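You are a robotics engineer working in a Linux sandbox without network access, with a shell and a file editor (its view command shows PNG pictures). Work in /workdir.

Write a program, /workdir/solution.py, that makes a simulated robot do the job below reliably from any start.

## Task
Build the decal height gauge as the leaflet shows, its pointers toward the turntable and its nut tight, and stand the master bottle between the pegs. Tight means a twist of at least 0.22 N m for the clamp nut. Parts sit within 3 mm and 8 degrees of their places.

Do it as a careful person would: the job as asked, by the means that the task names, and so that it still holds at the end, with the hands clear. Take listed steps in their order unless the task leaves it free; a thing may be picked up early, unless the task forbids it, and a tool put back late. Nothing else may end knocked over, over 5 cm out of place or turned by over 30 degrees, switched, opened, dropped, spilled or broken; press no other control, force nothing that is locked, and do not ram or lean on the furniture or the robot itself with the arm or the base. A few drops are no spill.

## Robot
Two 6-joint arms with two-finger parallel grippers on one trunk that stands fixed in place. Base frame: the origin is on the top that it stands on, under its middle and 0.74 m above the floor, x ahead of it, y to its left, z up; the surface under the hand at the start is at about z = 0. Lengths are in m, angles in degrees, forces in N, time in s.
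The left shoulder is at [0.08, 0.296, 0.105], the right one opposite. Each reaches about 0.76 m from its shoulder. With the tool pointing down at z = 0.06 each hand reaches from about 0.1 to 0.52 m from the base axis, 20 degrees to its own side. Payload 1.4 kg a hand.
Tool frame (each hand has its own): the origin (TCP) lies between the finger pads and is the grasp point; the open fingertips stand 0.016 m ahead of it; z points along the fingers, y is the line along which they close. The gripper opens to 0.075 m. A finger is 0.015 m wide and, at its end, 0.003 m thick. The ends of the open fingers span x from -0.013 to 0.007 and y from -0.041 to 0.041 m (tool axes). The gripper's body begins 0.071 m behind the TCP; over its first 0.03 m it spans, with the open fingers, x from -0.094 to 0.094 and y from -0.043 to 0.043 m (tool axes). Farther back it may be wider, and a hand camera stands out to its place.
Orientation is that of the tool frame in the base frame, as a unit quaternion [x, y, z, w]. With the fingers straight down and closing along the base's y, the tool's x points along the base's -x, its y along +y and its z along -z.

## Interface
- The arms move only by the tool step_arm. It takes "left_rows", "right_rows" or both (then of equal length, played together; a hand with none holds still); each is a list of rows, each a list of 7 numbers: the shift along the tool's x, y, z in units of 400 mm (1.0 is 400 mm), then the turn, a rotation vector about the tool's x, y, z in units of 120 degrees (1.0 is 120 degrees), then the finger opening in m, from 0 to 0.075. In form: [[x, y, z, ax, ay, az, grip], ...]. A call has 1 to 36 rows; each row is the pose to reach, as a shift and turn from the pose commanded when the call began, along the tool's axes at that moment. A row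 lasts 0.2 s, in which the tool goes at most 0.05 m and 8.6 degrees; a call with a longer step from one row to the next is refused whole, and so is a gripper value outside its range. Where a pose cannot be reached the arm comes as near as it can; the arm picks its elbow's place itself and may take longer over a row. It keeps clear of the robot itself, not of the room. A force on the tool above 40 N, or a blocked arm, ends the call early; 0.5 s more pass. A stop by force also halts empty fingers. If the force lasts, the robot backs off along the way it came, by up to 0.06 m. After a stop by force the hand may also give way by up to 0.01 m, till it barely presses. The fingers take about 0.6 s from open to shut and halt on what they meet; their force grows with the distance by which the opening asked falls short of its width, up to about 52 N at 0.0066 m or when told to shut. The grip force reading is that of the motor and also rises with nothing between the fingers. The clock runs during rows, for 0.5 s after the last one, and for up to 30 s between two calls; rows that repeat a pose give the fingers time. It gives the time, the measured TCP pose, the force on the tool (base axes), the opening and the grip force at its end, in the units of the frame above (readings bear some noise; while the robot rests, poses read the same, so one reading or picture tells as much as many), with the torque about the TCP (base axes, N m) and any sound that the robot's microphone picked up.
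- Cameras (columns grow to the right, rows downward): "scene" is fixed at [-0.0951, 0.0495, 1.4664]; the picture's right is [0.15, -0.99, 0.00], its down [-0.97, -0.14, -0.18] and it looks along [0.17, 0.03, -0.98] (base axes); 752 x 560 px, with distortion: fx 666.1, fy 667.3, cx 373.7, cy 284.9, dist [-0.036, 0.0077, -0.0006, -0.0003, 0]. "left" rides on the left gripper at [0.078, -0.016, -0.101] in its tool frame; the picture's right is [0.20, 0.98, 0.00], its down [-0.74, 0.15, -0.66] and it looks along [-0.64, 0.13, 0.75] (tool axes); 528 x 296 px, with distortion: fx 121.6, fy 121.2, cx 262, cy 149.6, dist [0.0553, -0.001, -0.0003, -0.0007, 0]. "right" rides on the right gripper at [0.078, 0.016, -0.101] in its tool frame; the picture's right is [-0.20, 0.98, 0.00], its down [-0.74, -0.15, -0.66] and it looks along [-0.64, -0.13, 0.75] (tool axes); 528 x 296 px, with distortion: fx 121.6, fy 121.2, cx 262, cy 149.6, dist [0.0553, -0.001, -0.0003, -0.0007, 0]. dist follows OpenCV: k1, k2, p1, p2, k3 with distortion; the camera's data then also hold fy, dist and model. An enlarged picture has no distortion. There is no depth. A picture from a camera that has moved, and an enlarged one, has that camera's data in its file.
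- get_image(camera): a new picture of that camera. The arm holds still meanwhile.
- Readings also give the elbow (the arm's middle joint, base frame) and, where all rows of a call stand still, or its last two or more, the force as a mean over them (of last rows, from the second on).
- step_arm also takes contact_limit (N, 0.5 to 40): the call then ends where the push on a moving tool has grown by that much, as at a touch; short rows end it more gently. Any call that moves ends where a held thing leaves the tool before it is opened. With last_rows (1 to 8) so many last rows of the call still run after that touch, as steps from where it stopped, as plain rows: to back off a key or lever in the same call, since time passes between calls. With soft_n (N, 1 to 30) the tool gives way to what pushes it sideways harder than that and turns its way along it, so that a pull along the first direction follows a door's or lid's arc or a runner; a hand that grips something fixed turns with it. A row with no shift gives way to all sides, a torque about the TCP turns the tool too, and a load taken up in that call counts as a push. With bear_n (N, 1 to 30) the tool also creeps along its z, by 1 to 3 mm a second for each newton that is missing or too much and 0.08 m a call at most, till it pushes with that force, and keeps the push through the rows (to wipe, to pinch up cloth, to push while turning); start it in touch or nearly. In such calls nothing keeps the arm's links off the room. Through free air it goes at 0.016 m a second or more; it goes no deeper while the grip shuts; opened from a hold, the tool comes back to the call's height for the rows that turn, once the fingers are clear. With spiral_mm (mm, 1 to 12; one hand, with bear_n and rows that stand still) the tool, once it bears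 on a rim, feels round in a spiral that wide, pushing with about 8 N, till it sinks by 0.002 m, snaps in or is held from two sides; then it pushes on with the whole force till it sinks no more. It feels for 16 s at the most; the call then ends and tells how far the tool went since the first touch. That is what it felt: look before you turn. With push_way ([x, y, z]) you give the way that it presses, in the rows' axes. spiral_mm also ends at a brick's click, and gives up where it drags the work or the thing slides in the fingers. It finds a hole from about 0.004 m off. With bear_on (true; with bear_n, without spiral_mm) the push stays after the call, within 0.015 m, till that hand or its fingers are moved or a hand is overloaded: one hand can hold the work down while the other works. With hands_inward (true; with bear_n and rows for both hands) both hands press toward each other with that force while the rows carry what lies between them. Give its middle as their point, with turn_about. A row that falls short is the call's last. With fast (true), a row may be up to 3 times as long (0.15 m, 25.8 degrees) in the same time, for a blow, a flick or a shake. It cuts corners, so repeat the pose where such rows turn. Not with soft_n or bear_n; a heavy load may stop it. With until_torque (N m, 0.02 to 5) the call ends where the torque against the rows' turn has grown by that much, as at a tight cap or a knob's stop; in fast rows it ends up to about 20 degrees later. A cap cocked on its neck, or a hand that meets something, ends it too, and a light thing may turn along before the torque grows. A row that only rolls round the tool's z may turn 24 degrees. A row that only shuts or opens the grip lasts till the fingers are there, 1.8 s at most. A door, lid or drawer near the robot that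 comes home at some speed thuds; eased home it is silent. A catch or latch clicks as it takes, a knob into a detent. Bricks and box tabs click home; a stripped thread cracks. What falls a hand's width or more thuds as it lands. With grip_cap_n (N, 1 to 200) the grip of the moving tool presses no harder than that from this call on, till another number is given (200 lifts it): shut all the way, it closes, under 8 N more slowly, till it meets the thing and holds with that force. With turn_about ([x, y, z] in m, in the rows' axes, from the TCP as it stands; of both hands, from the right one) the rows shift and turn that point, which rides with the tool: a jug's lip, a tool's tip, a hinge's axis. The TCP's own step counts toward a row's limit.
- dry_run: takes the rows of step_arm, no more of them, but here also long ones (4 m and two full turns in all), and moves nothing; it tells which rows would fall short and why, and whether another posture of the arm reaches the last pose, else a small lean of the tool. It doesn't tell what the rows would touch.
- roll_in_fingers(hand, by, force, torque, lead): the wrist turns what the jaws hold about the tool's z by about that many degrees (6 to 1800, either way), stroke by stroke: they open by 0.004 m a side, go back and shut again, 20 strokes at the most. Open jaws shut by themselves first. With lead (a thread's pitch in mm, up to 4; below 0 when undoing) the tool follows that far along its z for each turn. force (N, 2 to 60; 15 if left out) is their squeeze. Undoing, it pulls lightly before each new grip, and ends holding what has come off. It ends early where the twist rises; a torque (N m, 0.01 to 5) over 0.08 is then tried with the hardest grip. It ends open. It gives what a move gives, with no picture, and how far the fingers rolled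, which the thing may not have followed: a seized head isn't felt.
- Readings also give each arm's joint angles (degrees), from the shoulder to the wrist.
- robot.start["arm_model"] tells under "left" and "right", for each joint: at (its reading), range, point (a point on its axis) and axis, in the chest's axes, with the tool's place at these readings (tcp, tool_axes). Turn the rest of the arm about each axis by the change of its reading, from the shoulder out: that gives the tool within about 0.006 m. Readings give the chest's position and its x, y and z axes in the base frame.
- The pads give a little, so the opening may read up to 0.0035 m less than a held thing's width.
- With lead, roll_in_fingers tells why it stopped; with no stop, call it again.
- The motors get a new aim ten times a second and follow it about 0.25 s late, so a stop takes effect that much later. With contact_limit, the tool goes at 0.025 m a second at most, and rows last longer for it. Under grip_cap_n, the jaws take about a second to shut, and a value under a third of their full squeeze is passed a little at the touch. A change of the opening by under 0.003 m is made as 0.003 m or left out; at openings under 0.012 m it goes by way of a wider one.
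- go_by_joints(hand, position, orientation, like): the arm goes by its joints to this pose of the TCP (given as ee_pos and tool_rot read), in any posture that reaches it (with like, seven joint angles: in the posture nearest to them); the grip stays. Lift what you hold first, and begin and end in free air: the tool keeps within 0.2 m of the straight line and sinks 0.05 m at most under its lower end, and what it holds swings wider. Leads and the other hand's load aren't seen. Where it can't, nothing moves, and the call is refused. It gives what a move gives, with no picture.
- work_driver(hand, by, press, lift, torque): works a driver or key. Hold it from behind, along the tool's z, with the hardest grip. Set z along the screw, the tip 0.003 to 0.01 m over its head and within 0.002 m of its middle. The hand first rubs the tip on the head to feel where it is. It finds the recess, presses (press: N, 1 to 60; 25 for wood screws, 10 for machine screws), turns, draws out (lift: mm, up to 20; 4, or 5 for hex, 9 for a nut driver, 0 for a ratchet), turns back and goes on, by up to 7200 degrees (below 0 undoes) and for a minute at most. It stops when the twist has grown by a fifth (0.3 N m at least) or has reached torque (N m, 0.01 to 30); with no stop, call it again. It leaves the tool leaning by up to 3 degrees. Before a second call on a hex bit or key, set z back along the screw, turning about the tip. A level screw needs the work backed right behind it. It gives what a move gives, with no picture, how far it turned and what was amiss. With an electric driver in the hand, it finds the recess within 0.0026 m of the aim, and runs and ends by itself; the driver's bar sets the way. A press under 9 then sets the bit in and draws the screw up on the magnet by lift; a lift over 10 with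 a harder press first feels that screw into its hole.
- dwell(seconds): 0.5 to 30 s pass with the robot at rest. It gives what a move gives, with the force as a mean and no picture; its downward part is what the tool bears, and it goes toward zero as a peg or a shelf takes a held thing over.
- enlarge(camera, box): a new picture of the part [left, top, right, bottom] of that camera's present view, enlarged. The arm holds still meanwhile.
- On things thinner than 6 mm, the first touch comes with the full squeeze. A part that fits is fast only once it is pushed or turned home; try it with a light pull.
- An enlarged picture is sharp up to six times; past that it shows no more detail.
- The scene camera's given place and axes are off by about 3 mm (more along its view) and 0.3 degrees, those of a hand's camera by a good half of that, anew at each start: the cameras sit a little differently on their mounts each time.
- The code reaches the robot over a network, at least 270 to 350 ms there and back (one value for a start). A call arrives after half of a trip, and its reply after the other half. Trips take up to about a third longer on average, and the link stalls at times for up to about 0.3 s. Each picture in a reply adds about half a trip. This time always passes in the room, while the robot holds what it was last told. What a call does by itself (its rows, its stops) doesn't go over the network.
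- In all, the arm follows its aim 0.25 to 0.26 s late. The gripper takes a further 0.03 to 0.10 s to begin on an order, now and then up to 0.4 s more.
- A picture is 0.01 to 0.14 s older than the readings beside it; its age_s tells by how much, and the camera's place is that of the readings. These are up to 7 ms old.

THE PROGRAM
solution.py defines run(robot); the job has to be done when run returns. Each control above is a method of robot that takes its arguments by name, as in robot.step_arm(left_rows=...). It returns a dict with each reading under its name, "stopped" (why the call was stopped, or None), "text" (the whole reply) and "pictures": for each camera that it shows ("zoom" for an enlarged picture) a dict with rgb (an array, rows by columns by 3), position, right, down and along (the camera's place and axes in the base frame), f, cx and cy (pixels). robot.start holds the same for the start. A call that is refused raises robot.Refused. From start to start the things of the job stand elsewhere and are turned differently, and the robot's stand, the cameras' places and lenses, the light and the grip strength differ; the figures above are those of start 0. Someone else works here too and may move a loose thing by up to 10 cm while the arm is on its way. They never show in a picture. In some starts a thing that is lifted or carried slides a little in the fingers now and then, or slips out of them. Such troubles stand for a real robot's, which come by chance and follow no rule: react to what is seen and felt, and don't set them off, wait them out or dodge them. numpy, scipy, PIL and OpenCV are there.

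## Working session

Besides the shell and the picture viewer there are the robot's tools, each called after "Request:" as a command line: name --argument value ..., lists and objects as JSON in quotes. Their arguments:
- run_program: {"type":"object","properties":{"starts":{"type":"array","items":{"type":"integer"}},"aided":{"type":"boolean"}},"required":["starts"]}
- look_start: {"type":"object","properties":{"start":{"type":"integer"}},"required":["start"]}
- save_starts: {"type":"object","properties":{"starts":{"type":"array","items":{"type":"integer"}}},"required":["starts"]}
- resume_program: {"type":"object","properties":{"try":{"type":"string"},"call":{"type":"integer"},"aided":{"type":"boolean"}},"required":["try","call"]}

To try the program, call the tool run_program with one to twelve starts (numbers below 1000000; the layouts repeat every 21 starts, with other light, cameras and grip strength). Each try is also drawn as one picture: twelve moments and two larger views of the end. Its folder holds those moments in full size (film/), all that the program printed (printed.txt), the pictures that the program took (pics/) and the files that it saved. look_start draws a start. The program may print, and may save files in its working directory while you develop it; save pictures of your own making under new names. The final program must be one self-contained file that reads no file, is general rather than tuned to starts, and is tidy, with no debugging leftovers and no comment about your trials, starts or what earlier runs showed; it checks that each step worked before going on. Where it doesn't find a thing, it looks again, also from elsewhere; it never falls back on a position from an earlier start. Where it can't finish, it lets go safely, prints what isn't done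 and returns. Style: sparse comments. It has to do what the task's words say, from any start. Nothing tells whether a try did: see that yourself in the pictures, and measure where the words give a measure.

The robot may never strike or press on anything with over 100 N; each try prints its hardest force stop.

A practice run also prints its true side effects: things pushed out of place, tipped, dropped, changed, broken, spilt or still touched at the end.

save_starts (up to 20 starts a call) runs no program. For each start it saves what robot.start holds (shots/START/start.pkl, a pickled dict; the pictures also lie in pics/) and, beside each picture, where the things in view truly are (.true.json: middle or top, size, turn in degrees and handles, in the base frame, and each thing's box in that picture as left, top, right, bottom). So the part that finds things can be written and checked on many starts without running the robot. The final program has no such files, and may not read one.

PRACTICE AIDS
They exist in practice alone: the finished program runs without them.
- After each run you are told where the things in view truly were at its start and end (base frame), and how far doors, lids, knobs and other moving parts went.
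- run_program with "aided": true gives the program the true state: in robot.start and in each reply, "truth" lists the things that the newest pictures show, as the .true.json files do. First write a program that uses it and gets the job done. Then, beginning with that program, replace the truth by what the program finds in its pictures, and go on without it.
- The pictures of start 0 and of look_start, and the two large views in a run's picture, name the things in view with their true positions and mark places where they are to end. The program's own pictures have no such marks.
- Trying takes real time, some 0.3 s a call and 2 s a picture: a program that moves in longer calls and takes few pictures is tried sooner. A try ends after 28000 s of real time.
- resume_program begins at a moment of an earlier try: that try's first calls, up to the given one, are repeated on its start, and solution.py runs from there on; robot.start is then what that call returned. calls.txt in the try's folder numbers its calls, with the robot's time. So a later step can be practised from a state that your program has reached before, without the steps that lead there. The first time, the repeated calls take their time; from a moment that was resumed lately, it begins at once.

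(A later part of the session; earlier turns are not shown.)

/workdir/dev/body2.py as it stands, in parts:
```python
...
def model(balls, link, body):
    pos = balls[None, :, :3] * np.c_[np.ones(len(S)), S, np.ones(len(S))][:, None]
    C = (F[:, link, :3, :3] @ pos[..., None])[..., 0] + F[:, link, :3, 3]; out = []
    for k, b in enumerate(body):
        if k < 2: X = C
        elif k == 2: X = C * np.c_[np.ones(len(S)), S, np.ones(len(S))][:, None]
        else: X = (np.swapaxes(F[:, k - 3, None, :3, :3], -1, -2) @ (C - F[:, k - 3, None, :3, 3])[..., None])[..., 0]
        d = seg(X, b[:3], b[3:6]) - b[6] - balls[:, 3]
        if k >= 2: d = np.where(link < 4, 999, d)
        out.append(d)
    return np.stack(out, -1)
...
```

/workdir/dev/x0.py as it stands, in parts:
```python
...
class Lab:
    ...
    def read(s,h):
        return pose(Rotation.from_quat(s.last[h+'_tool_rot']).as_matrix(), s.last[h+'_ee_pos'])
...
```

```bash
cd /workdir; cat src/a_kin.py src/f_arm.py; grep -n "POST\|FEET\|FIST\|MOUNTS" src/*.py | grep -v "^src/g_room"
```

```text
"""Builds the decal height gauge and stands the master bottle on its turntable."""
import itertools
import math
from collections import namedtuple

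import cv2
import numpy as np
from scipy.spatial.transform import Rotation

EX, EY, EZ = np.eye(3)
DEG = math.pi / 180
MM = 0.001


class Trouble(Exception):
    """A step did not work."""


class Defeat(Exception):
    """Trying again is of no use."""


# Geometry. Most of it takes single values and stacks of them alike.

def turns(axis, angle):
    c, s = np.cos(angle), np.sin(angle)
    R = np.zeros(np.shape(angle) + (3, 3))
    i, j = (axis + 1) % 3, (axis + 2) % 3
    R[..., axis, axis] = 1
    R[..., i, i] = R[..., j, j] = c
    R[..., j, i], R[..., i, j] = s, -s
    return R


def pose(R=np.eye(3), p=(0, 0, 0)):
    T = np.zeros(np.broadcast_shapes(np.shape(R)[:-2], np.shape(p)[:-1]) + (4, 4))
    T[..., :3, :3], T[..., :3, 3], T[..., 3, 3] = R, p, 1
    return T


def shift(x=0.0, y=0.0, z=0.0):
    return pose(p=np.stack(np.broadcast_arrays(x, y, z), -1))


def spin(angle, axis=2):
    return pose(turns(axis, angle))


def inv(T):
    R = np.swapaxes(T[..., :3, :3], -1, -2)
    return pose(R, -(R @ T[..., :3, 3:])[..., 0])


def apply(T, P):
    return np.asarray(P) @ np.swapaxes(T[..., :3, :3], -1, -2) + (T[:3, 3] if T.ndim == 2 else T[..., None, :3, 3])


def rot(v):
    return cv2.Rodrigues(np.array(v, float))[0]


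def rotvec(R):
    v = np.array([R[2, 1] - R[1, 2], R[0, 2] - R[2, 0], R[1, 0] - R[0, 1]]) / 2
    s = norm(v)
    return v * math.atan2(s, (R[0, 0] + R[1, 1] + R[2, 2] - 1) / 2) / s if s > 1e-12 else v


def from_quaternion(q):
    v = np.array(q[:3], float)
    return rot(v * 2 * math.atan2(norm(v), q[3]) / max(norm(v), 1e-12))


def twist(x):
    return pose(rot(x[3:]), x[:3])


def screw(T):
    """Carries a small motion (shift, turn) out of the frame T into the frame that T is given in."""
    A = np.zeros((6, 6))
    A[:3, :3] = A[3:, 3:] = T[:3, :3]
    A[:3, 3:] = np.cross(T[:3, 3], T[:3, :3].T).T
    return A


def norm(v):
    return np.sqrt(np.square(v).sum(-1))


def wrap(a, period=2 * math.pi):
    return (a + period / 2) % period - period / 2


def yaw_of(T):
    return math.atan2(T[1, 0], T[0, 0])


def spread(shift_mm, turn_deg):
    return np.concatenate([np.broadcast_to(shift_mm, 3) * MM, np.broadcast_to(turn_deg, 3) * DEG])


# The arms' kinematics.

SIDE = {'left': 1.0, 'right': -1.0}
UPPER, FORE, FORE_UP, WRIST, HAND, HAND_OFF = 0.264, 0.245, 0.06, 0.074, 0.1663, 0.044
JOINT_AXES = (2, 1, 1, 1, 2, 0)
JOINT_PLACES = ((0, 0, 0), (0.02, 0, 0), (0, 0, UPPER), (FORE, 0, FORE_UP), (WRIST, 0, 0), (0, 0, 0))
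TOOL = pose(turns(1, math.pi / 2), (HAND, 0, -HAND_OFF))


def links(q):
    """The frames of five links and the tool, seen from the arm's root."""
    frames = [spin(q[..., 0])]
    for j in range(1, 6):
        frames.append(frames[-1] @ pose(turns(JOINT_AXES[j], q[..., j]), JOINT_PLACES[j]))
    frames[5] = frames[5] @ TOOL
    return np.stack(frames, -3)


def joint_lines(frames):
    return frames[[0, 1, 2, 3, 4, 4], :3, 3], frames[[0, 1, 2, 3, 4, 4], :3, JOINT_AXES]


def jacobian(frames, point):
    P, A = joint_lines(frames)
    return np.vstack([np.cross(A, point - P).T, A.T])


def solve_joints(T):
    """Joint angles for a tool pose seen from the root, whatever their limits; NaN where it is out of reach."""
    wrist = T @ inv(TOOL)
    w = wrist[..., :3, 3]
    swing, out = np.arctan2(w[..., 1], w[..., 0]), norm(w[..., :2])
    M = turns(2, -swing) @ wrist[..., :3, :3]
    pitch = wrap(np.arctan2(-M[..., 2, 0], M[..., 0, 0]) - math.pi / 2) + math.pi / 2
    r, z = out - 0.02 - WRIST * np.cos(pitch), w[..., 2] + WRIST * np.sin(pitch)
    d, fore = np.hypot(r, z), math.hypot(FORE, FORE_UP)
    with np.errstate(invalid='ignore'):
        upper = np.arctan2(r, z) - np.arccos((UPPER ** 2 + d * d - fore ** 2) / (2 * UPPER * d))
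    lower = math.atan2(FORE_UP, FORE) - np.arctan2(z - UPPER * np.cos(upper), r - UPPER * np.sin(upper))
    return np.stack([swing, upper, lower - upper, pitch - lower, np.arcsin(np.clip(M[..., 1, 0], -1, 1)),
                     np.arctan2(-M[..., 1, 2], M[..., 1, 1])], -1)


def aimed(heading, tilt):
    """The tool's turn with fingers down, closing across the heading, their tips leaning that way by the tilt."""
    return spin(heading) @ spin(math.pi - tilt, 1)
from e_sight import *
# ---
OPEN = 0.075
PAD = np.array([-0.002, 0, 0.008])  # Where the pads hold a part, in the tool's frame.
FIST = np.array([(-40, 0, -60, 75), (0, 0, -20, 55), (87, 0, -112, 38)]) * MM  # Loose balls about a hand.
MOUNTS = np.array([(77, side * 300 + y, 44, 31) for side in (1, -1) for y in range(-87, 88, 29)]) * MM
FEET = np.array([box(-10, 95, y - 88, y + 88, 0, 57) for y in (300, -300)] + [drum(56, 0, 46), drum(44, 0, 104)]) * ([MM] * 6 + [1])


def between(A, B, shares):
    turn = rotvec(B[:3, :3] @ A[:3, :3].T)
    return np.array([pose(rot(turn * s) @ A[:3, :3], A[:3, 3] + (B[:3, 3] - A[:3, 3]) * s) for s in shares])


def effort(path):
    """For each step of a joint path, the share of a row that it takes."""
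    T = links(path)[:, 5]
    turn = np.arccos(np.clip(((T[1:, :3, :3] * T[:-1, :3, :3]).sum((1, 2)) - 1) / 2, -1, 1))
    return np.max([norm(np.diff(T[:, :3, 3], axis=0)) / 0.04, turn / (7 * DEG),
                   np.abs(np.diff(path, axis=0)).max(1) / (8 * DEG)], 0)


def paced(path, pace=1.0):
    """Rows along a joint path that start and stop gently."""
    done = np.concatenate([[0], np.cumsum(effort(path) + 1e-9)]) / pace
    count = math.ceil(done[-1] + 1.8)
    speed = np.minimum(np.minimum(np.arange(1, count + 1), np.arange(count, 0, -1)) / 2.8, 1)
    return np.stack([np.interp(np.cumsum(speed) / speed.sum() * done[-1], done, joint) for joint in path.T], 1)


class Arm(ArmModel):
    """Moves an arm. Its joints stick, so fine moves shake their aims by about as much as they lag."""
    SHAKE = np.array([1, 1, -1, 1, -1, 1])
    STIFFNESS = np.array([80, 80, 65, 10, 10, 10])

    def __init__(self, belief, hand, robot):
        super().__init__(belief, hand, robot.start)
        self.robot, self.other, self.reply = robot, None, robot.start
        self.aim, self.droop, self.sure = self.q.copy(), np.array([0, 0.2, 0.2, 0, 0, 0]) * DEG, False
        self.grip, self.load, self.span = OPEN, None, 0.0
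        self.parked, self.exit, self.shunned = False, None, []

    @property
    def angles(self):
        return self.q + self.offsets(self.q, self.lean)

    def slack(self, q):
        """How far the joints lag behind their aims; they stick the harder the more they carry."""
        return ([0.3, 0.35, 0.3, 0.7, 0.7, 0.75] + np.abs(self.loads(q)) * [0, 0.12, 0.13, 0.15, 0.15, 0]) * DEG

    def give(self, q):
        """How far the joints yield to each newton that the fingers carry."""
        frames = links(q)
        return -jacobian(frames, apply(frames[5], PAD))[2] / self.STIFFNESS

    @property
    def resting(self):
        """The readings at which the present aim would leave the arm if nothing held it back."""
        return self.aim + self.droop + self.payload * self.give(self.q)

    @property
    def goal(self):
        return self.resting + self.offsets(self.resting, 0)

    @property
    def aimed_pose(self):
        return self.root.pose @ links(self.goal)[5]

    @property
    def holds(self):
        """Whether the jaws stand at the width that they should have met."""
        leeway = max(2.5 * MM, self.span / 8)
        return -min(leeway + 2 * MM, self.span / 2) < self.gap - self.span < leeway

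    def hull(self, frames):
        """Balls that the other arm keeps clear of: centres and radii."""
        return np.vstack([np.c_[self.balls(frames), self.radii][self.radii > 0.015],
                          np.c_[apply(frames[5], FIST[:2, :3]), FIST[:2, 3]]])

    def solve(self, T):
        return solve_joints(inv(self.root.pose) @ T)

    def leeway(self, angles):
        """How far the nearest joint is from its end; below zero where out of reach."""
        q = angles - self.belief.x[self.zeros]
        return np.nan_to_num(np.minimum(q - self.low, self.high - q).min(-1), nan=-1)

    def aims_for(self, path):
        return path - self.droop - [self.offsets(q, 0) + self.payload * self.give(q) for q in path - self.belief.x[self.zeros]]

    def hear(self, reply):
        for arm in self, self.other:
            arm.take_reading(reply)
            arm.reply, arm.lean = reply, np.clip((arm.resting - arm.q) / arm.slack(arm.q), -1, 1)

    def play(self, aims, grip=None, **options):
        """Runs through joint aims, a row each; False if the robot cut that short."""
        if norm(np.clip(self.aim, self.low, self.high) - self.aim) > DEG:
            self.take_aim()
        aims, self.parked = np.clip(aims, self.low, self.high), False
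        self.grip = self.grip if grip is None else float(np.clip(grip, 0, OPEN))
        steps = np.ceil(effort(np.vstack([self.aim, aims])) / 1.2 + 1e-6).astype(int)
        aims = np.vstack([np.linspace(b, a, n, endpoint=False)[::-1] for a, b, n in zip([self.aim, *aims], aims, steps)])
        for part in np.array_split(aims, math.ceil(len(aims) / 36)):
            rows = [[*(T[:3, 3] / 0.4).tolist(), *(rotvec(T[:3, :3]) / (120 * DEG)).tolist(), self.grip]
                    for T in inv(links(self.aim)[5]) @ links(part)[:, 5]]
            self.aim = part[-1]
            self.hear(self.robot.step_arm(**{self.hand + '_rows': rows}, **options))
            if self.reply['stopped'] or 'out of reach' in self.reply['text']:
                for arm in self, self.other:
                    arm.aim, arm.sure = arm.q.copy(), False
                return False
        return True

    def take_aim(self):
        """In free air: tells the robot the aim outright, as rows only add to the aim that it has."""
        q, s = np.clip(self.aim, self.low + DEG, self.high - DEG), self.side
        T = self.origin @ links(q)[5]
        like = np.array([-s * q[0], q[1], 0, q[2] + 90 * DEG, q[3], s * q[4] + 90 * DEG, -s * q[5]]) / DEG
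        try:
            reply = self.robot.go_by_joints(hand=self.hand, position=T[:3, 3].tolist(), like=like.tolist(),
                                            orientation=Rotation.from_matrix(T[:3, :3]).as_quat().tolist())
        except self.robot.Refused:
            return
        self.aim, self.sure = q, True
        self.hear(reply)

    def leading(self, path):
        """Aims for the steps of a path, each joint's as far ahead as that joint lags."""
        steps = np.diff(path, axis=0)
        ways = np.clip(steps / (norm(steps)[:, None] + 1e-9) / 0.06, -1, 1)
        return self.aims_for(path[1:]) + 0.8 * ways * [self.slack(q) for q in path[1:]]

    def follow(self, legs, grip=None, pace=1.0, **options):
        path = np.vstack([legs[0][0], *(paced(leg, pace) for leg in legs)])
        aims = self.leading(path)
        return self.play(np.vstack([aims, aims[-1], self.aims_for(path[-1:])]), grip, **options)

    def line(self, T, count):
        """Joint angles along the straight way of the tool from its aim to a pose."""
        path = self.solve(between(self.aimed_pose, T, np.arange(count + 1) / count))
        if self.leeway(path[1:]).min() < -1.5 * DEG:
            raise Trouble(f'the {self.hand} hand cannot reach that far')
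        return path

    def slide(self, path, start=1.2, calm=8):
        """Follows a path a row a step with shaking aims, then lets the shaking die away."""
        aims = self.aims_for(path)
        size = np.concatenate([np.full(len(aims), start), np.linspace(1.5, 0.55, calm)])
        signs = np.where(np.arange(len(size))[::-1] // 2 % 2, -1, 1)
        aims = np.vstack([aims, np.repeat(aims[-1:], calm + 1, 0)])
        return self.play(aims + np.append(size * signs, 0)[:, None] * self.slack(self.q) * self.SHAKE)

    def glide(self, T, speed=0.035, free=True):
        """Takes the tool straight to a pose; in free air it learns how far the joints rest off their aims."""
        here = self.aimed_pose
        rows = max(norm(T[:3, 3] - here[:3, 3]) / (0.2 * speed), norm(rotvec(T[:3, :3] @ here[:3, :3].T)) / (4 * DEG))
        done = self.slide(self.line(T, math.ceil(rows + 0.01))[1:], calm=14 if free else 10)
        if done and free:
            if self.load:
                give, doubt = self.give(self.q), 0.05 + 0.3 * self.load.kind.weight
                self.payload += give @ (self.q - self.resting) / (give @ give + (0.2 * DEG / doubt) ** 2)
            if (np.abs(self.q - self.resting) < 1.3 * self.slack(self.q)).all():
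                self.droop += 0.3 * (self.q - self.resting)
        return done

    def sweep(self, path, grip=None, **options):
        """Sets the grip, then follows a path a row a step."""
        return self.play(np.vstack([self.aim, self.leading(path)]), grip, **options)

    def set_grip(self, width, **options):
        return self.play([self.aim] * 2, width, **options)
src/d_model.py:124:POST = np.array(row_of_balls(0, (0, 0, 110), (-157, 0, 547), 27, 16) + [(0, -150, 0, 610, 45), (0, -120, 0, 680, 85),
src/e_sight.py:31:        balls = [POST]
src/f_arm.py:5:FIST = np.array([(-40, 0, -60, 75), (0, 0, -20, 55), (87, 0, -112, 38)]) * MM  # Loose balls about a hand.
src/f_arm.py:6:MOUNTS = np.array([(77, side * 300 + y, 44, 31) for side in (1, -1) for y in range(-87, 88, 29)]) * MM
src/f_arm.py:7:FEET = np.array([box(-10, 95, y - 88, y + 88, 0, 57) for y in (300, -300)] + [drum(56, 0, 46), drum(44, 0, 104)]) * ([MM] * 6 + [1])
src/f_arm.py:78:                          np.c_[apply(frames[5], FIST[:2, :3]), FIST[:2, 3]]])
```

```bash
cd /workdir/dev; python - <<'E'
s=open('body2.py').read()
s=s.replace("C = (F[:, link, :3, :3] @ pos[..., None])[..., 0] + F[:, link, :3, 3]","G = F[:, link]; C = (G[..., :3, :3] @ pos[..., None])[..., 0] + G[..., :3, 3]")
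s=s.replace("X = (np.swapaxes(F[:, k - 3, None, :3, :3], -1, -2) @ (C - F[:, k - 3, None, :3, 3])[..., None])[..., 0]","X = (C - F[:, k - 3, :3, 3][:, None]) @ F[:, k - 3, :3, :3]")
open('body2.py','w').write(s)
E
time OMP_NUM_THREADS=1 PYTHONPATH=.:$PYTHONPATH timeout 560 python body2.py
```

```text
[-12.3  -7.4  -2.2   0.5   3.7  11.9  16.3] [-16.8  -5.4  -1.2]
[-12.8  -7.6  -2.2   0.4   3.5  11.7  17.1] [-16.7  -5.1  -1.2]
[-12.9  -7.7  -2.1   0.4   3.5  11.9  17.3] [-16.7  -4.9  -1.4]
[[   5   -5  -36   -5   20   26   17   78   10    0]
 [   5   -1   39   -3   16    1    6   81    9    2]
 [   5  -45    0  -75   66   32   27   81    7   85]
 [   5  -21   -2  -85   28    0    0    0    0    0]
 [   5   -9    4 -157    4    0    0    0    0    0]
 [   5   79  -18 -112   19   25    2   26    7  184]
 [   5   61  -10 -120   14    0    0    1    1    2]
 [   4  -32   13   -3   39    5    1    1    0    0]
 [   3   67   -4   74   31    5    5    0    0    0]
 [   2   75  -90   -4   46    5    0    0    0    0]
 [   2  139   -4   97   53    5    0    0    0    0]]
[[   2.   -4.   92. -151.   12.  549.   17.]
 [  22.    6.   39.  -10.   -4.   99.   30.]
 [  74.  216.   44.   72.  382.   44.   25.]
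 [ -20.    4.  -32.   18.   -2.   -7.   48.]
 [  17.    0.    9.  -24.    2.  222.   36.]]
real	1m21.713s
user	1m4.726s
sys	0m10.170s
```

```bash
cd /workdir; cat src/b_shapes.py | sed -n 60,179p; sed -n 100,140p src/d_model.py
```

```text
        self.bend = np.arccos(np.clip((self.n0 * self.n1).sum(1), -1, 1))
        self.low, self.high = V.min((0, 1)), V.max((0, 1))
        self.middle = (self.low + self.high) / 2
        self.radius = norm(V - self.middle).max()
        area = np.cross(V[:, 1] - V[:, 0], V[:, 2] - V[:, 0])
        dice = np.random.default_rng(0)
        k = np.searchsorted(np.cumsum(norm(area)), (np.arange(240) + 0.5) / 240 * norm(area).sum())
        self.skin = (V[k] * dice.dirichlet([2, 2, 2], len(k))[..., None]).sum(1)
        self.skin_normals = area[k] / norm(area[k])[:, None]


def box(x0, x1, y0, y1, z0, z1):
    return (x0 + x1) / 2, (y0 + y1) / 2, (z0 + z1) / 2, (x1 - x0) / 2, (y1 - y0) / 2, (z1 - z0) / 2, 0


def drum(r, z0, z1, x=0):
    return x, 0, (z0 + z1) / 2, r, r, (z1 - z0) / 2, 1


Grip = namedtuple('Grip', 'ahead z heading width awkward')


def grip(width, z, heading=0, ahead=0, awkward=False):
    return Grip(ahead * MM, z * MM, heading * DEG, width * MM, awkward)


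class Kind:
    """A sort of thing: its look, a spot that shows well, rough solids, symmetry (0 folds: round), rests and grips."""

    def __init__(self, shape, colour, spot, solids, folds=0, two_sided=False, rests=(), grips=(), floor=0, weight=0.2):
        self.shape, self.colour, self.folds, self.two_sided = shape, colour, folds, two_sided
        self.spot, self.spot_size = np.array(spot[:3]) * MM, spot[3] * MM
        self.solids = np.array(solids, float) * ([MM] * 6 + [1])
        self.height = shape.high[2]
        self.rests = [np.eye(4)] + [shift(z=z * MM) @ spin(tip * DEG, axis) @ shift(z=-at * MM)
                                    for axis, tip, at, z in rests]
        self.grips, self.floor, self.weight = grips, floor * MM, weight


def ring(colour, outer, inner, height, cut_out=0.5, cut_in=1.0, marks=()):
    return Kind(Shape(tube(outer, inner, 0, height, cut_out, cut_in), marks=marks), colour, (0, 0, 0.6 * height, 1.2 * outer),
                [drum(outer, 0, height)], 0, True, [(1, 90, height / 2, outer)],
                [grip(2 * outer, min(height - 6, 0.65 * height))])


SPINDLE, SOCKET, PEG_CIRCLE = 40, -68, 43
SPACERS = {'yellow': 16, 'green': 28, 'orange': 46, 'purple': 20}
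QUARTERS = spin(np.arange(4) * math.pi / 2)


def make_kinds():
    slab = loft([[(x * (110 - cut), y * (70 - cut), z) for x, y in ((-1, -1), (1, -1), (1, 1), (-1, 1))]
                 for cut, z in ((0, 0.6), (0, 11.2), (0.8, 12))])
    screw_head = lathe([(0, 0), (4.6, 0), (4.6, 0.3), (0, 0.31)], 16)
    plate = Shape(slab, moved(lathe([(0, 0), (6, 0), (6, 32.4), (4.4, 34), (0, 34)], 24), shift(SPINDLE)),
                  moved(tube(18, 8.3, -2, 32, 0, 1.2, 4), shift(SOCKET)),
                  marks=[moved(screw_head, shift(x, y, 12.6)) for x in (-98, 98) for y in (-58, 58)])
    hole = moved(lathe([(5.8, 14), (4.9, 14.01), (4.3, 13.4), (4.3, 12)], 16), shift(PEG_CIRCLE))
    spoke = [(20.2, -11, 0), (55, -11, 0), (55, 0, 0), (55, 11, 0), (20.2, 11, 0), (18.6, 13.5, 0), (16.3, 16.3, 0), (13.5, 18.6, 0)]
    star = apply(QUARTERS, spoke).reshape(-1, 3)
    bore = star / norm(star)[:, None]
    rings = (11.4 * bore, star, star + 14 * EZ, 11.4 * bore + 14 * EZ, 10.4 * bore + 13 * EZ, 10.4 * bore + EZ, 11.4 * bore)
    cross = Shape(loft(rings)[:-2], marks=[moved(hole, T) for T in QUARTERS])
    peg = Shape(lathe([(0, 0), (3, 0), (4, 1), (4, 11), (7, 11), (7, 22.6), (4.5, 27), (0, 27)], 24))
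    column = Shape(lathe([(0, 0), (6.8, 0), (8, 1.2), (8, 20)], 4), lathe([(0, 19), (15, 19), (15, 24), (0, 24)]),
                   lathe([(6, 23), (6, 177), (4, 181), (0, 181)], 4),
                   lathe([(4, 180), (4, 204.8), (2.8, 206), (0, 206)], 24))
    pointer = Shape(tube(15, 6.35, 0, 12, 0, 1.5, 4), prism([(14, -8.2), (54, -3), (64, 0), (54, 3), (14, 8.2)], 3, 9))
    nut = Shape(lathe([(4.9, 0), (9.3, 0), (9.3, 6.2), (17.7, 6.2), (17.7, 20), (4.9, 20), (4.9, 0)]))
    bottle = Shape(lathe([(0, 0), (31.5, 0), (33.3, 3), (35.6, 40), (39.7, 120), (40.6, 148), (39.3, 160), (35.3, 168),
                          (31, 171.7), (26, 174.3), (16.6, 178.3), (16.6, 207.5), (0, 207.5)], 40))
    lean = spin(-60.7 * DEG, 0)
    leaflet = Shape(moved(block(-210, 210, -308, 0, -2, 0), lean), marks=[moved(block(-191, -83, -85, -13, 0, 0.1), lean)])
    leaflet.skin = apply(lean, [(x, y, 0) for x in (-186, -175, -165, -92) for y in range(-78, -15, 6)]) * MM
    leaflet.skin_normals = np.tile(lean[:3, 2], (len(leaflet.skin), 1))
    kinds = {
        'plate': Kind(plate, 'blue', (0, 0, 12, 80), [box(-110, 110, -70, 70, 0, 12), drum(6, 0, 34, SPINDLE),
                                      box(SOCKET - 18, SOCKET + 18, -18, 18, 0, 32)], 1),
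        'leaflet': Kind(leaflet, 'blue', (-137, -24, 43, 55), [box(-210, 210, -200, -z * 151 / 269, z, z + 15) for z in range(0, 270, 15)], 1),
        'rack': Kind(Shape(block(-95, 95, -20, 20, 0, 14)), 'wood', (0, 0, 14, 50), [box(-95, 95, -20, 20, 0, 14)], 2),
        'holder': Kind(Shape(block(-40, 40, -25, 25, 0, 5), tube(20, 8.4, -2, 26, 0, 1.5, 4)), 'wood',
                       (0, 0, 12, 32), [box(-40, 40, -25, 25, 0, 6), box(-20, 20, -20, 20, 0, 26)], 2),
        'bottle': Kind(bottle, 'red', (0, 0, 130, 55), [drum(36, 0, 45), drum(40.6, 45, 168), drum(33, 168, 176), drum(16.6, 176, 208)],
                       rests=[(1, 87.1, 100, 38.6)], grips=[grip(33, 190)], floor=179, weight=3.9),
        'bush': ring('bronze', 10, 6.4, 22, 0.8, 0.8),
        'bearing': ring('steel', 22, 10.4, 11, marks=[lathe([(21, 3.85), (22, 3.85), (22, 7.15), (21, 7.15)])]),
        'cross': Kind(cross, 'black', (0, 0, 12, 40), [drum(23, 0, 14), box(-55, 55, -11, 11, 0, 14), box(-11, 11, -55, 55, 0, 14)], 4,
                      grips=[grip(52, 7, 45), grip(22, 7, 0, -42, True)]),
        'peg': Kind(peg, 'white', (0, 0, 20, 9), [drum(4, 0, 11), drum(7, 11, 27)], rests=[(1, 90, 13.5, 7), (1, 180, 0, 27)],
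                    grips=[grip(14, 18)], floor=11),
        'column': Kind(column, 'mirror', (0, 0, 24, 16), [box(-8, 8, -8, 8, 0, 19), drum(15, 19, 24), box(-6, 6, -6, 6, 24, 181),
                                         drum(4, 181, 206)], 4, rests=[(1, 93.3, 103, 10.3)], weight=1.1,
                       grips=[grip(12, z) for z in (163, 140, 110)] + [grip(8, 197, a, 0, True) for a in (0, 30, 60)]),
        'washer': ring('steel', 15, 4.6, 9),
        'nut': Kind(nut, 'black', (0, 0, 16, 20), [drum(10, 0, 6), drum(18, 6, 20)], rests=[(1, 180, 0, 20), (1, 90, 13, 17.6)],
                    grips=[grip(36, 14)], floor=2)}
    for colour, height in SPACERS.items():
        kinds[colour + ' spacer'] = ring(colour, 13, 9.05, height)
        kinds[colour + ' pointer'] = Kind(pointer, colour, (10, 0, 9, 22), [box(-15, 15, -15, 15, 0, 12), box(15, 40, -8, 8, 3, 9),
                                                            box(40, 64, -5, 5, 3, 9)], 1, True, [(0, 90, 6, 15)],
                                          [grip(30, 6, a) for a in (0, 180)] + [grip(30, 6, a, -16, True) for a in (90, -90)])
    return kinds


KINDS = make_kinds()

# Cuts through a finger, in the tool's frame: z, from x, to x, inner y, outer y.
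FINGER = np.array([(-61, -76, 5.9, 4.5, 25), (-42.6, -58, 5.9, 3.3, 20.3), (-12.5, -30, 5.9, 1.2, 7.55),
                   (0.4, -17.4, 5.9, 0.15, 5.3), (14.8, -4.8, 5.9, 0.25, 2.75)])
FINGER_RINGS = np.array([[(x0, y0, z), (x1, y0, z), (x1, y1, z), (x0, y1, z)] for z, x0, x1, y0, y1 in FINGER])
FINGERS = {side: Shape(loft(FINGER_RINGS[:, ::side] * [1, side, 1])) for side in (1, -1)}
PALM = Shape(block(-95, 8, -43, 43, -85, -59))


def clearance(points, T, solids):
    """How far each point lies from the nearest of the solids that stand at T; below zero within them."""
    d = np.abs(apply(inv(T), points)[..., None, :] - solids[:, :3])
    d[..., :2] = np.where(solids[:, 6:] > 0, norm(d[..., :2])[..., None] * [1, 0], d[..., :2])
    d -= solids[:, 3:6]
    return (norm(np.maximum(d, 0)) + np.minimum(d.max(-1), 0)).min(-1)

def arm_balls(side):
    """Balls that fill the arm, but for its fingers: link, centre and radius."""
    lens = (87, -19 * side, -112)
    balls = [(0, 0, 0, -75, 46), (0, 20, 0, -12, 56), (2, 0, 0, 0, 58), (2, 25, 0, 55, 56), (3, 0, 0, 0, 46),
             (3, 38, 0, 40, 40), (3, 74, 0, 62, 45), (5, -85, 0, -95, 22), (5, *lens, 16.5)]
    balls += row_of_balls(1, (0, 0, 45), (0, 0, 225), 44, 6) + row_of_balls(2, (70, 0, 60), (210, 0, 60), 42, 5)
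    balls += row_of_balls(4, (-12, 0, 0), (66, 0, 0), 33, 4) + row_of_balls(5, (-8, 0, -123), lens, 8, 9)[:-1]
    for y in (-34, -17, 0, 17, 34):
        balls += row_of_balls(5, (-86, y, -71), (-1, y, -71), 14, 6)
    return np.array(balls)


def finger_points():
    corners = FINGER_RINGS[:, [0, 1, 2, 3, 0]]
    points = []
    for z in (14.8, 11, 7, 2, -4, -11, -19, -28, -38, -49, -60):
        ring_ = np.array([[np.interp(z, FINGER[:, 0], corners[:, i, k]) for k in range(3)] for i in range(5)])
        for a, b in zip(ring_, ring_[1:]):
            points += list(np.linspace(a, b, int(norm(b - a) / (6 + (16 - z) / 5)) + 1, endpoint=False))
    return (np.array(points) + [0.6, 0, 1]) * MM


FINGER_POINTS = finger_points()
POST = np.array(row_of_balls(0, (0, 0, 110), (-157, 0, 547), 27, 16) + [(0, -150, 0, 610, 45), (0, -120, 0, 680, 85),
                                                                        (0, 0, 0, 70, 50), (0, 0, 0, 20, 58)])[:, 1:] * MM


class ArmModel:
    """An arm as it truly stands: its readings, corrected for its mounting, joint offsets, play and sag."""
    ZEROS = np.array([0.6, 1.1, 1.1, 2.3, 1.7, 2.5]) * DEG
    DRIFT = np.array([0.1, 0.1, 0.12, 0.15, 0.15, 0.2]) * DEG

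    def __init__(self, belief, hand, start):
        self.belief, self.hand, self.side = belief, hand, SIDE[hand]
        self.low = np.array([-159 - 12.5 * self.side, -86, -86, -86, -80, -116]) * DEG
        self.high = np.array([159 - 12.5 * self.side, 116, 83, 86.3, 80, 116]) * DEG
        self.origin = shift(0.06, 0.3 * self.side, 0.105)
        self.root = Frame(belief, None, self.origin, spread((8, 6, 4), (0.6, 1.0, 0.6)))
        self.zeros = belief.add(self.ZEROS)
        self.backlash = belief.add(np.array([0.15, 0.1, 0.1, 0.15, 0.2, 0.3]) * DEG)
```

```bash
cd /workdir; cat src/i_job.py; cat dev/plan.py
```

```text
from h_plan import *
# ---
LARGEST_FIRST = ['plate', 'leaflet', 'bottle', 'rack', 'holder', *STACK[1::2], *STACK[::2], 'bush', 'cross', 'nut',
                 'bearing', 'washer', 'column', *PEGS]


class Explorer(Sight):
    """Moves the arms about to see things."""

    def __init__(self, robot):
        super().__init__(robot, Arm)
        self.arms[0].other, self.arms[1].other = self.arms[::-1]

    def missing(self):
        return [self.things[name] for name in LARGEST_FIRST if not self.things[name].known]

    def doubtful(self):
        return [thing for thing in self.known() if thing.witness is not None]

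    def room(self, arm):
        """An arm's room; whatever has not been found for sure may stand anywhere."""
        unsure = self.missing() + self.doubtful()
        return Room(self, arm, max((thing.kind.height for thing in unsure if thing.name != 'holder'), default=0))

    def travel(self, arm, angles, grip=None):
        gap = arm.gap if grip is None else max(arm.gap, grip)
        corners = self.room(arm).path(arm.angles, angles, gap) if arm.leeway(angles) > -DEG else None
        if corners is None:
            raise Trouble(f'no free way for the {arm.hand} arm')
        if not arm.follow([np.linspace(a, b, 25) for a, b in zip(corners, corners[1:])], grip):
            raise Trouble(f'the {arm.hand} arm was stopped on its way')
        if not arm.sure:
            arm.take_aim()

    def raise_hand(self, arm, height):
        """Takes a hand straight up, leaning it only as far as its wrist needs to."""
        T, side, lean, path = links(arm.aim)[5], turns(2, arm.aim[0])[:, 1], 0.0, [arm.aim]
        for z in np.linspace(T[2, 3], max(T[2, 3], height - arm.origin[2, 3]), 11)[1:]:
            while lean < 1.5:
                q = solve_joints(pose(rot(-lean * side) @ T[:3, :3], (*T[:2, 3], z)))
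                if q[3] < max(84 * DEG, arm.aim[3] + 1e-3):
                    path.append(q)
                    break
                lean += 0.5 * DEG
        arm.play(paced(np.array(path), 0.7))
        arm.take_aim()

    def bench_cells(self):
        cells = apply(self.plate.pose, ground(BENCH.mean(0), (BENCH[1] - BENCH[0]) / 2 - 0.015, 0.03, 0.015).reshape(-1, 3))
        reach = np.array([norm(cells - arm.origin[:3, 3]) for arm in self.arms]).min(0)
        cells = cells[(reach < 0.75) & (reach > 0.11) & (norm(cells) > 0.06)]
        for thing in self.known():
            if thing.name in ('leaflet', 'bottle'):
                cells = cells[clearance(cells, thing.pose, thing.kind.solids) > 0.005]
        return cells

    def in_sight(self, view, points):
        X = apply(inv(view.camera.pose), points)
        seen = view.shows(X) & (norm(X) < 1.7 * MM * view.f * (1 if view.camera is self.scene else 0.9))
        screens = self.screens(view)
        screens.radii = screens.radii + 0.012
        seen[seen] = ~screens.hide(X[seen])
        return seen

    def viewpoint(self, room, points, hand_worth):
        """Free postures that leave most of the points open to the scene camera, or show them to the hand's."""
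        arm, eye = room.arm, self.scene.pose[:3, 3]
        tries = self.dice.uniform(*np.array([(-110, -28, -45, 15, -35, -100), (110, 30, 30, 82, 35, 100)]) * DEG, (500, 6))
        if not hand_worth:
            tries[:, 4:] = 0
        tries = tries[room.gaps(tries, OPEN, None, True) > 0.028][:120]
        frames = arm.root.pose @ links(tries)
        X, big = points - eye, arm.radii > 0.018
        fixed = Screens([(thing.kind.shape, shift(*-eye) @ thing.pose) for thing in self.known() if thing.kind.height > 0.1],
                        room.balls[:, :3] - eye, room.balls[:, 3])
        clear, worth = ~fixed.hide(X), []
        for F, balls, angles in zip(frames, arm.balls(frames), tries):
            gain = 1.0 * (clear & ~Screens.crossed(X, balls[big] - eye, arm.radii[big] + 0.02).any(1))
            Y = apply(inv(F[5] @ arm.camera.local), points)
            behind_hand = (np.abs(Y[:, 0]) < 0.7 * Y[:, 2]) & (Y[:, 1] > 0)
            shown = (np.abs(Y[:, :2]) < Y[:, 2:] * [1.4, 0.85]).all(1) & (norm(Y) < 0.5) & ~behind_hand
            crowding = max(0.0, 0.3 - F[5, 1, 3] * arm.side) + max(0.0, 0.25 - norm(F[5, :3, 3] - self.plate.middle))
            worth.append(np.maximum(gain, hand_worth * shown).mean() - 0.02 * abs(angles[0]) - crowding * (not hand_worth))
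        return tries[np.argsort(worth)[::-1][:4]]

    def go_to_any(self, arm, postures):
        for angles in postures:
            try:
                self.travel(arm, angles)
                return True
            except Trouble:
                continue
        return False

    def inspect(self, camera, lying):
        view = self.panorama(camera)
        self.track_all(view)
        if camera.bench is None:
            self.learn_bench(view)
        for thing in map(self.things.get, LARGEST_FIRST if camera.bench is not None else ()):
            like_paper = thing.kind.colour in ('white', 'steel', 'mirror') and not self.things['leaflet'].known
            if not thing.known and not like_paper and (self.plate.known or thing is self.plate):
                if 0 < self.find(view, thing, lying) < (0.65 if stands(thing.pose) else 0.75) and thing.name in ORDER:
                    thing.witness = camera.pose[:3, 3]
        return view

    def get_ready(self):
        """Finds the plate, and with it the bench, while the hands come up to where nothing stands."""
        self.inspect(self.scene, 0)
        for arm in self.arms:
            if not self.plate.known:
                self.inspect(arm.camera, 0)
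            self.raise_hand(arm, 0.31)
        self.inspect(self.scene, 0)
        for swing, roll in itertools.product((0, 35, -35), (100, 0, -100)):
            for arm in self.arms:
                if not self.plate.known:
                    posture = np.array([swing * arm.side, -22, -10, 80, 0, roll * arm.side]) * DEG
                    arm.follow([np.linspace(arm.angles, posture, 20)], contact_limit=12)
                    self.inspect(arm.camera, 0)
            if not self.plate.known:
                self.inspect(self.scene, 0)
        if not self.plate.known:
            raise Defeat('the base plate is nowhere to be seen')

    def calibrate(self):
        """Shows the known things to each hand's camera, as the arms stand some degrees off their readings."""
        for turn in range(2):
            for arm in self.arms:
                points = [thing.middle for thing in self.known()] + list(apply(self.plate.pose, self.plate.kind.shape.skin[::16]))
                self.go_to_any(arm, self.viewpoint(self.room(arm), np.array(points), 10.0))
                self.inspect(arm.camera, 0)
                self.park(arm)

    def survey(self, wanted):
        """Looks from ever new places until the wanted things are found and all doubtful ones were seen from two."""
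        cells = self.bench_cells()
        unseen = np.ones(len(cells), bool)
        for turn in range(7):
            found = all(thing.known for thing in wanted)
            if found and (turn > 3 or not self.doubtful()):
                break
            if unseen.mean() < 0.02:
                unseen[:] = True
            for thing in self.missing() if turn == 4 else ():
                thing.refuted = []
            points = np.array([thing.middle for thing in self.doubtful()]) if found else cells[unseen]
            for arm in self.arms:
                self.go_to_any(arm, self.viewpoint(self.room(arm), points, 2.0 if found or turn > 1 else 0.5))
            for camera in (self.scene, *(arm.camera for arm in self.arms)):
                if self.missing() or self.doubtful():
                    view = self.inspect(camera, 0.62 if turn < 1 else 0.52)
                    unseen &= ~self.in_sight(view, cells) | (turn > 1 and camera is self.scene)
        for thing in self.doubtful():
            thing.witness = None

    def park(self, arm, postures=()):
        """Takes an arm out of the scene camera's way and out of that of the other arm in these postures."""
        room = self.room(arm)
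        for angles in postures:
            if np.isfinite(angles).all():
                room.balls = np.vstack([room.balls, arm.other.hull(arm.other.root.pose @ links(angles))])
        clear = room.gaps(arm.angles[None], OPEN, None, True)[0] > 0.02
        if arm.parked and clear:
            return
        points = [thing.middle + [0, 0, 0.03] for thing in self.known() if thing.name in ORDER and not thing.placed]
        points += list(apply(self.plate.pose, [(x, 0, z) for x in (-0.07, 0.04) for z in (0.04, 0.1, 0.16, 0.22)]))
        arm.parked = self.go_to_any(arm, self.viewpoint(room, np.array(points), 0))
        if len(postures) and not (arm.parked or clear):
            raise Trouble(f'the {arm.hand} arm cannot get out of the way')

    def glance(self, camera, point, radius):
        """A picture of all within the radius of a point."""
        X = apply(inv(camera.pose), point)
        zoom = camera.size[1] / camera.focal[1] / 2 * max(X[2], 0) ** 2 / norm(X) / radius
        return self.photo(camera, camera.box(point, np.clip(zoom, 1.25, 6)))

    def look(self, arm, focus, point, radius):
        view = self.glance(arm.camera, point, radius)
        if not arm.load:
            self.track_fingers(view, arm)
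        return self.track_all(view, focus)

    def look_for(self, thing, near):
        """Searches about a place for a thing that is not where it was."""
        thing.known, point = False, np.array([*near[:2], 0.02])
        for camera in (self.scene, *(arm.camera for arm in self.arms)):
            X = apply(inv(camera.pose), point)
            if camera is self.scene or norm(X) < min(0.45, 1.6 * X[2]):
                view = self.glance(camera, point, 0.13 + thing.kind.shape.radius)
                self.track_all(view)
                if camera.bench is None:
                    self.learn_bench(view)
                if camera.bench is not None and self.find(view, thing, 0.6, near[:2], 0.14):
                    return

    def catch_up(self):
        """Finds the things again that the last pictures have missed; tells whether any had moved."""
        missed = [(thing, thing.middle) for thing in self.known() if thing.misses]
        for thing, place in missed:
            self.look_for(thing, place)
        return any(not thing.known or norm(thing.middle - place) > 0.008 for thing, place in missed)
from t import *

def world(s):
    W=Builder(types.SimpleNamespace(start=start(s))); l=load(s); V=views_of(W,l); w=stitch(V[:9]); W.learn_bench(w); P=plate_of(s)
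    W.find(w,W.plate,0)
    if W.plate.known: P=W.plate.pose
    tr=truth(s); tr.update(plate=P,rack=P@shift(0.3055,-0.085),holder=P@shift(-0.15,-0.125))
    for n,T in tr.items(): W.settle(W.things[n],T,1)
    for t in W.missing(): W.find(w,t,0)
    if not W.things['leaflet'].known: W.settle(W.things['leaflet'],P@shift(-0.15,-0.235),1)
    for a in W.arms: a.aim=a.q.copy()
    return W
def put(a,q): a.q=q-a.offsets(q,0); a.aim=a.q.copy(); a.lean*=0
if __name__=='__main__':
  for s in [int(a) for a in sys.argv[1:]] or LAY:
    W=world(s); out=[]; t0=time.time(); absent=W.missing(); W.missing=lambda:[]
    W.travel=lambda a,q,grip=None: put(a,q)
    for a in W.arms: W.park(a)
    home=[a.angles for a in W.arms]
    for n in ORDER:
        t=W.things[n]; goal=W.seats[n]; txt=n[:3] if n not in STACK else n[0]+n.split()[1][0]
        for k in range(6 if t.known else 0):
            t1=time.time()
            try: p,m=W.next_step(t)
            except Trouble as e: txt+=f':FAIL({time.time()-t1:.0f}s)'; break
            a=m.arm; q0=a.angles; slow=f'({time.time()-t1:.0f}s)'*(time.time()-t1>5)
            if isinstance(m,Pull):
                p1=Room(W,a).path(q0,a.solve(shift(*p.pose[:3,3]+0.025*EZ)@m.tool),0)
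                txt+=f':PULL{a.hand[0]}{norm(m.way)*1000:.0f}c{m.cost:.0f}'+('' if p1 else 'P1')+slow; W.settle(p,shift(*m.way)@p.pose,1); continue
            q1=a.solve(shift(z=m.pick.rise)@p.pose@m.pick.tool@m.pick.slant); q2=a.solve(shift(z=m.place.rise)@m.station.at(0)@m.place.tool)
            tilt=math.acos(np.clip(-(p.pose@m.pick.tool)[2,2],-1,1))/DEG; sl=norm(rotvec(m.pick.slant[:3,:3]))/DEG
            p1=Room(W,a).path(q0,q1,m.pick.opening); put(a,q1); p.attach(a.fingers,inv(m.pick.tool),np.zeros(6)); a.load=p
            p2=Room(W,a).path(q1,q2,m.grip.width); a.load=None; W.settle(p,m.station.at(0),1); put(a,q0)
            txt+=':'+(f'[{p.name}]' if p is not t else '')+f'{a.hand[0]}{tilt:.0f}'+'A'*m.grip.awkward+(f'S{sl:.0f}' if sl else '')+(f'c{m.cost:.0f}' if m.cost>6 else '')+(f's{m.place.short*1000:.0f}' if m.place.short else '')+('' if p1 else 'P1')+('' if p2 else 'P2')+slow
            if m.station is goal: break
        W.put_on(t,goal,goal.local); t.placed=True; out.append(txt)
    print(s,' '.join(out),f'{time.time()-t0:.0f}s',flush=True)
```

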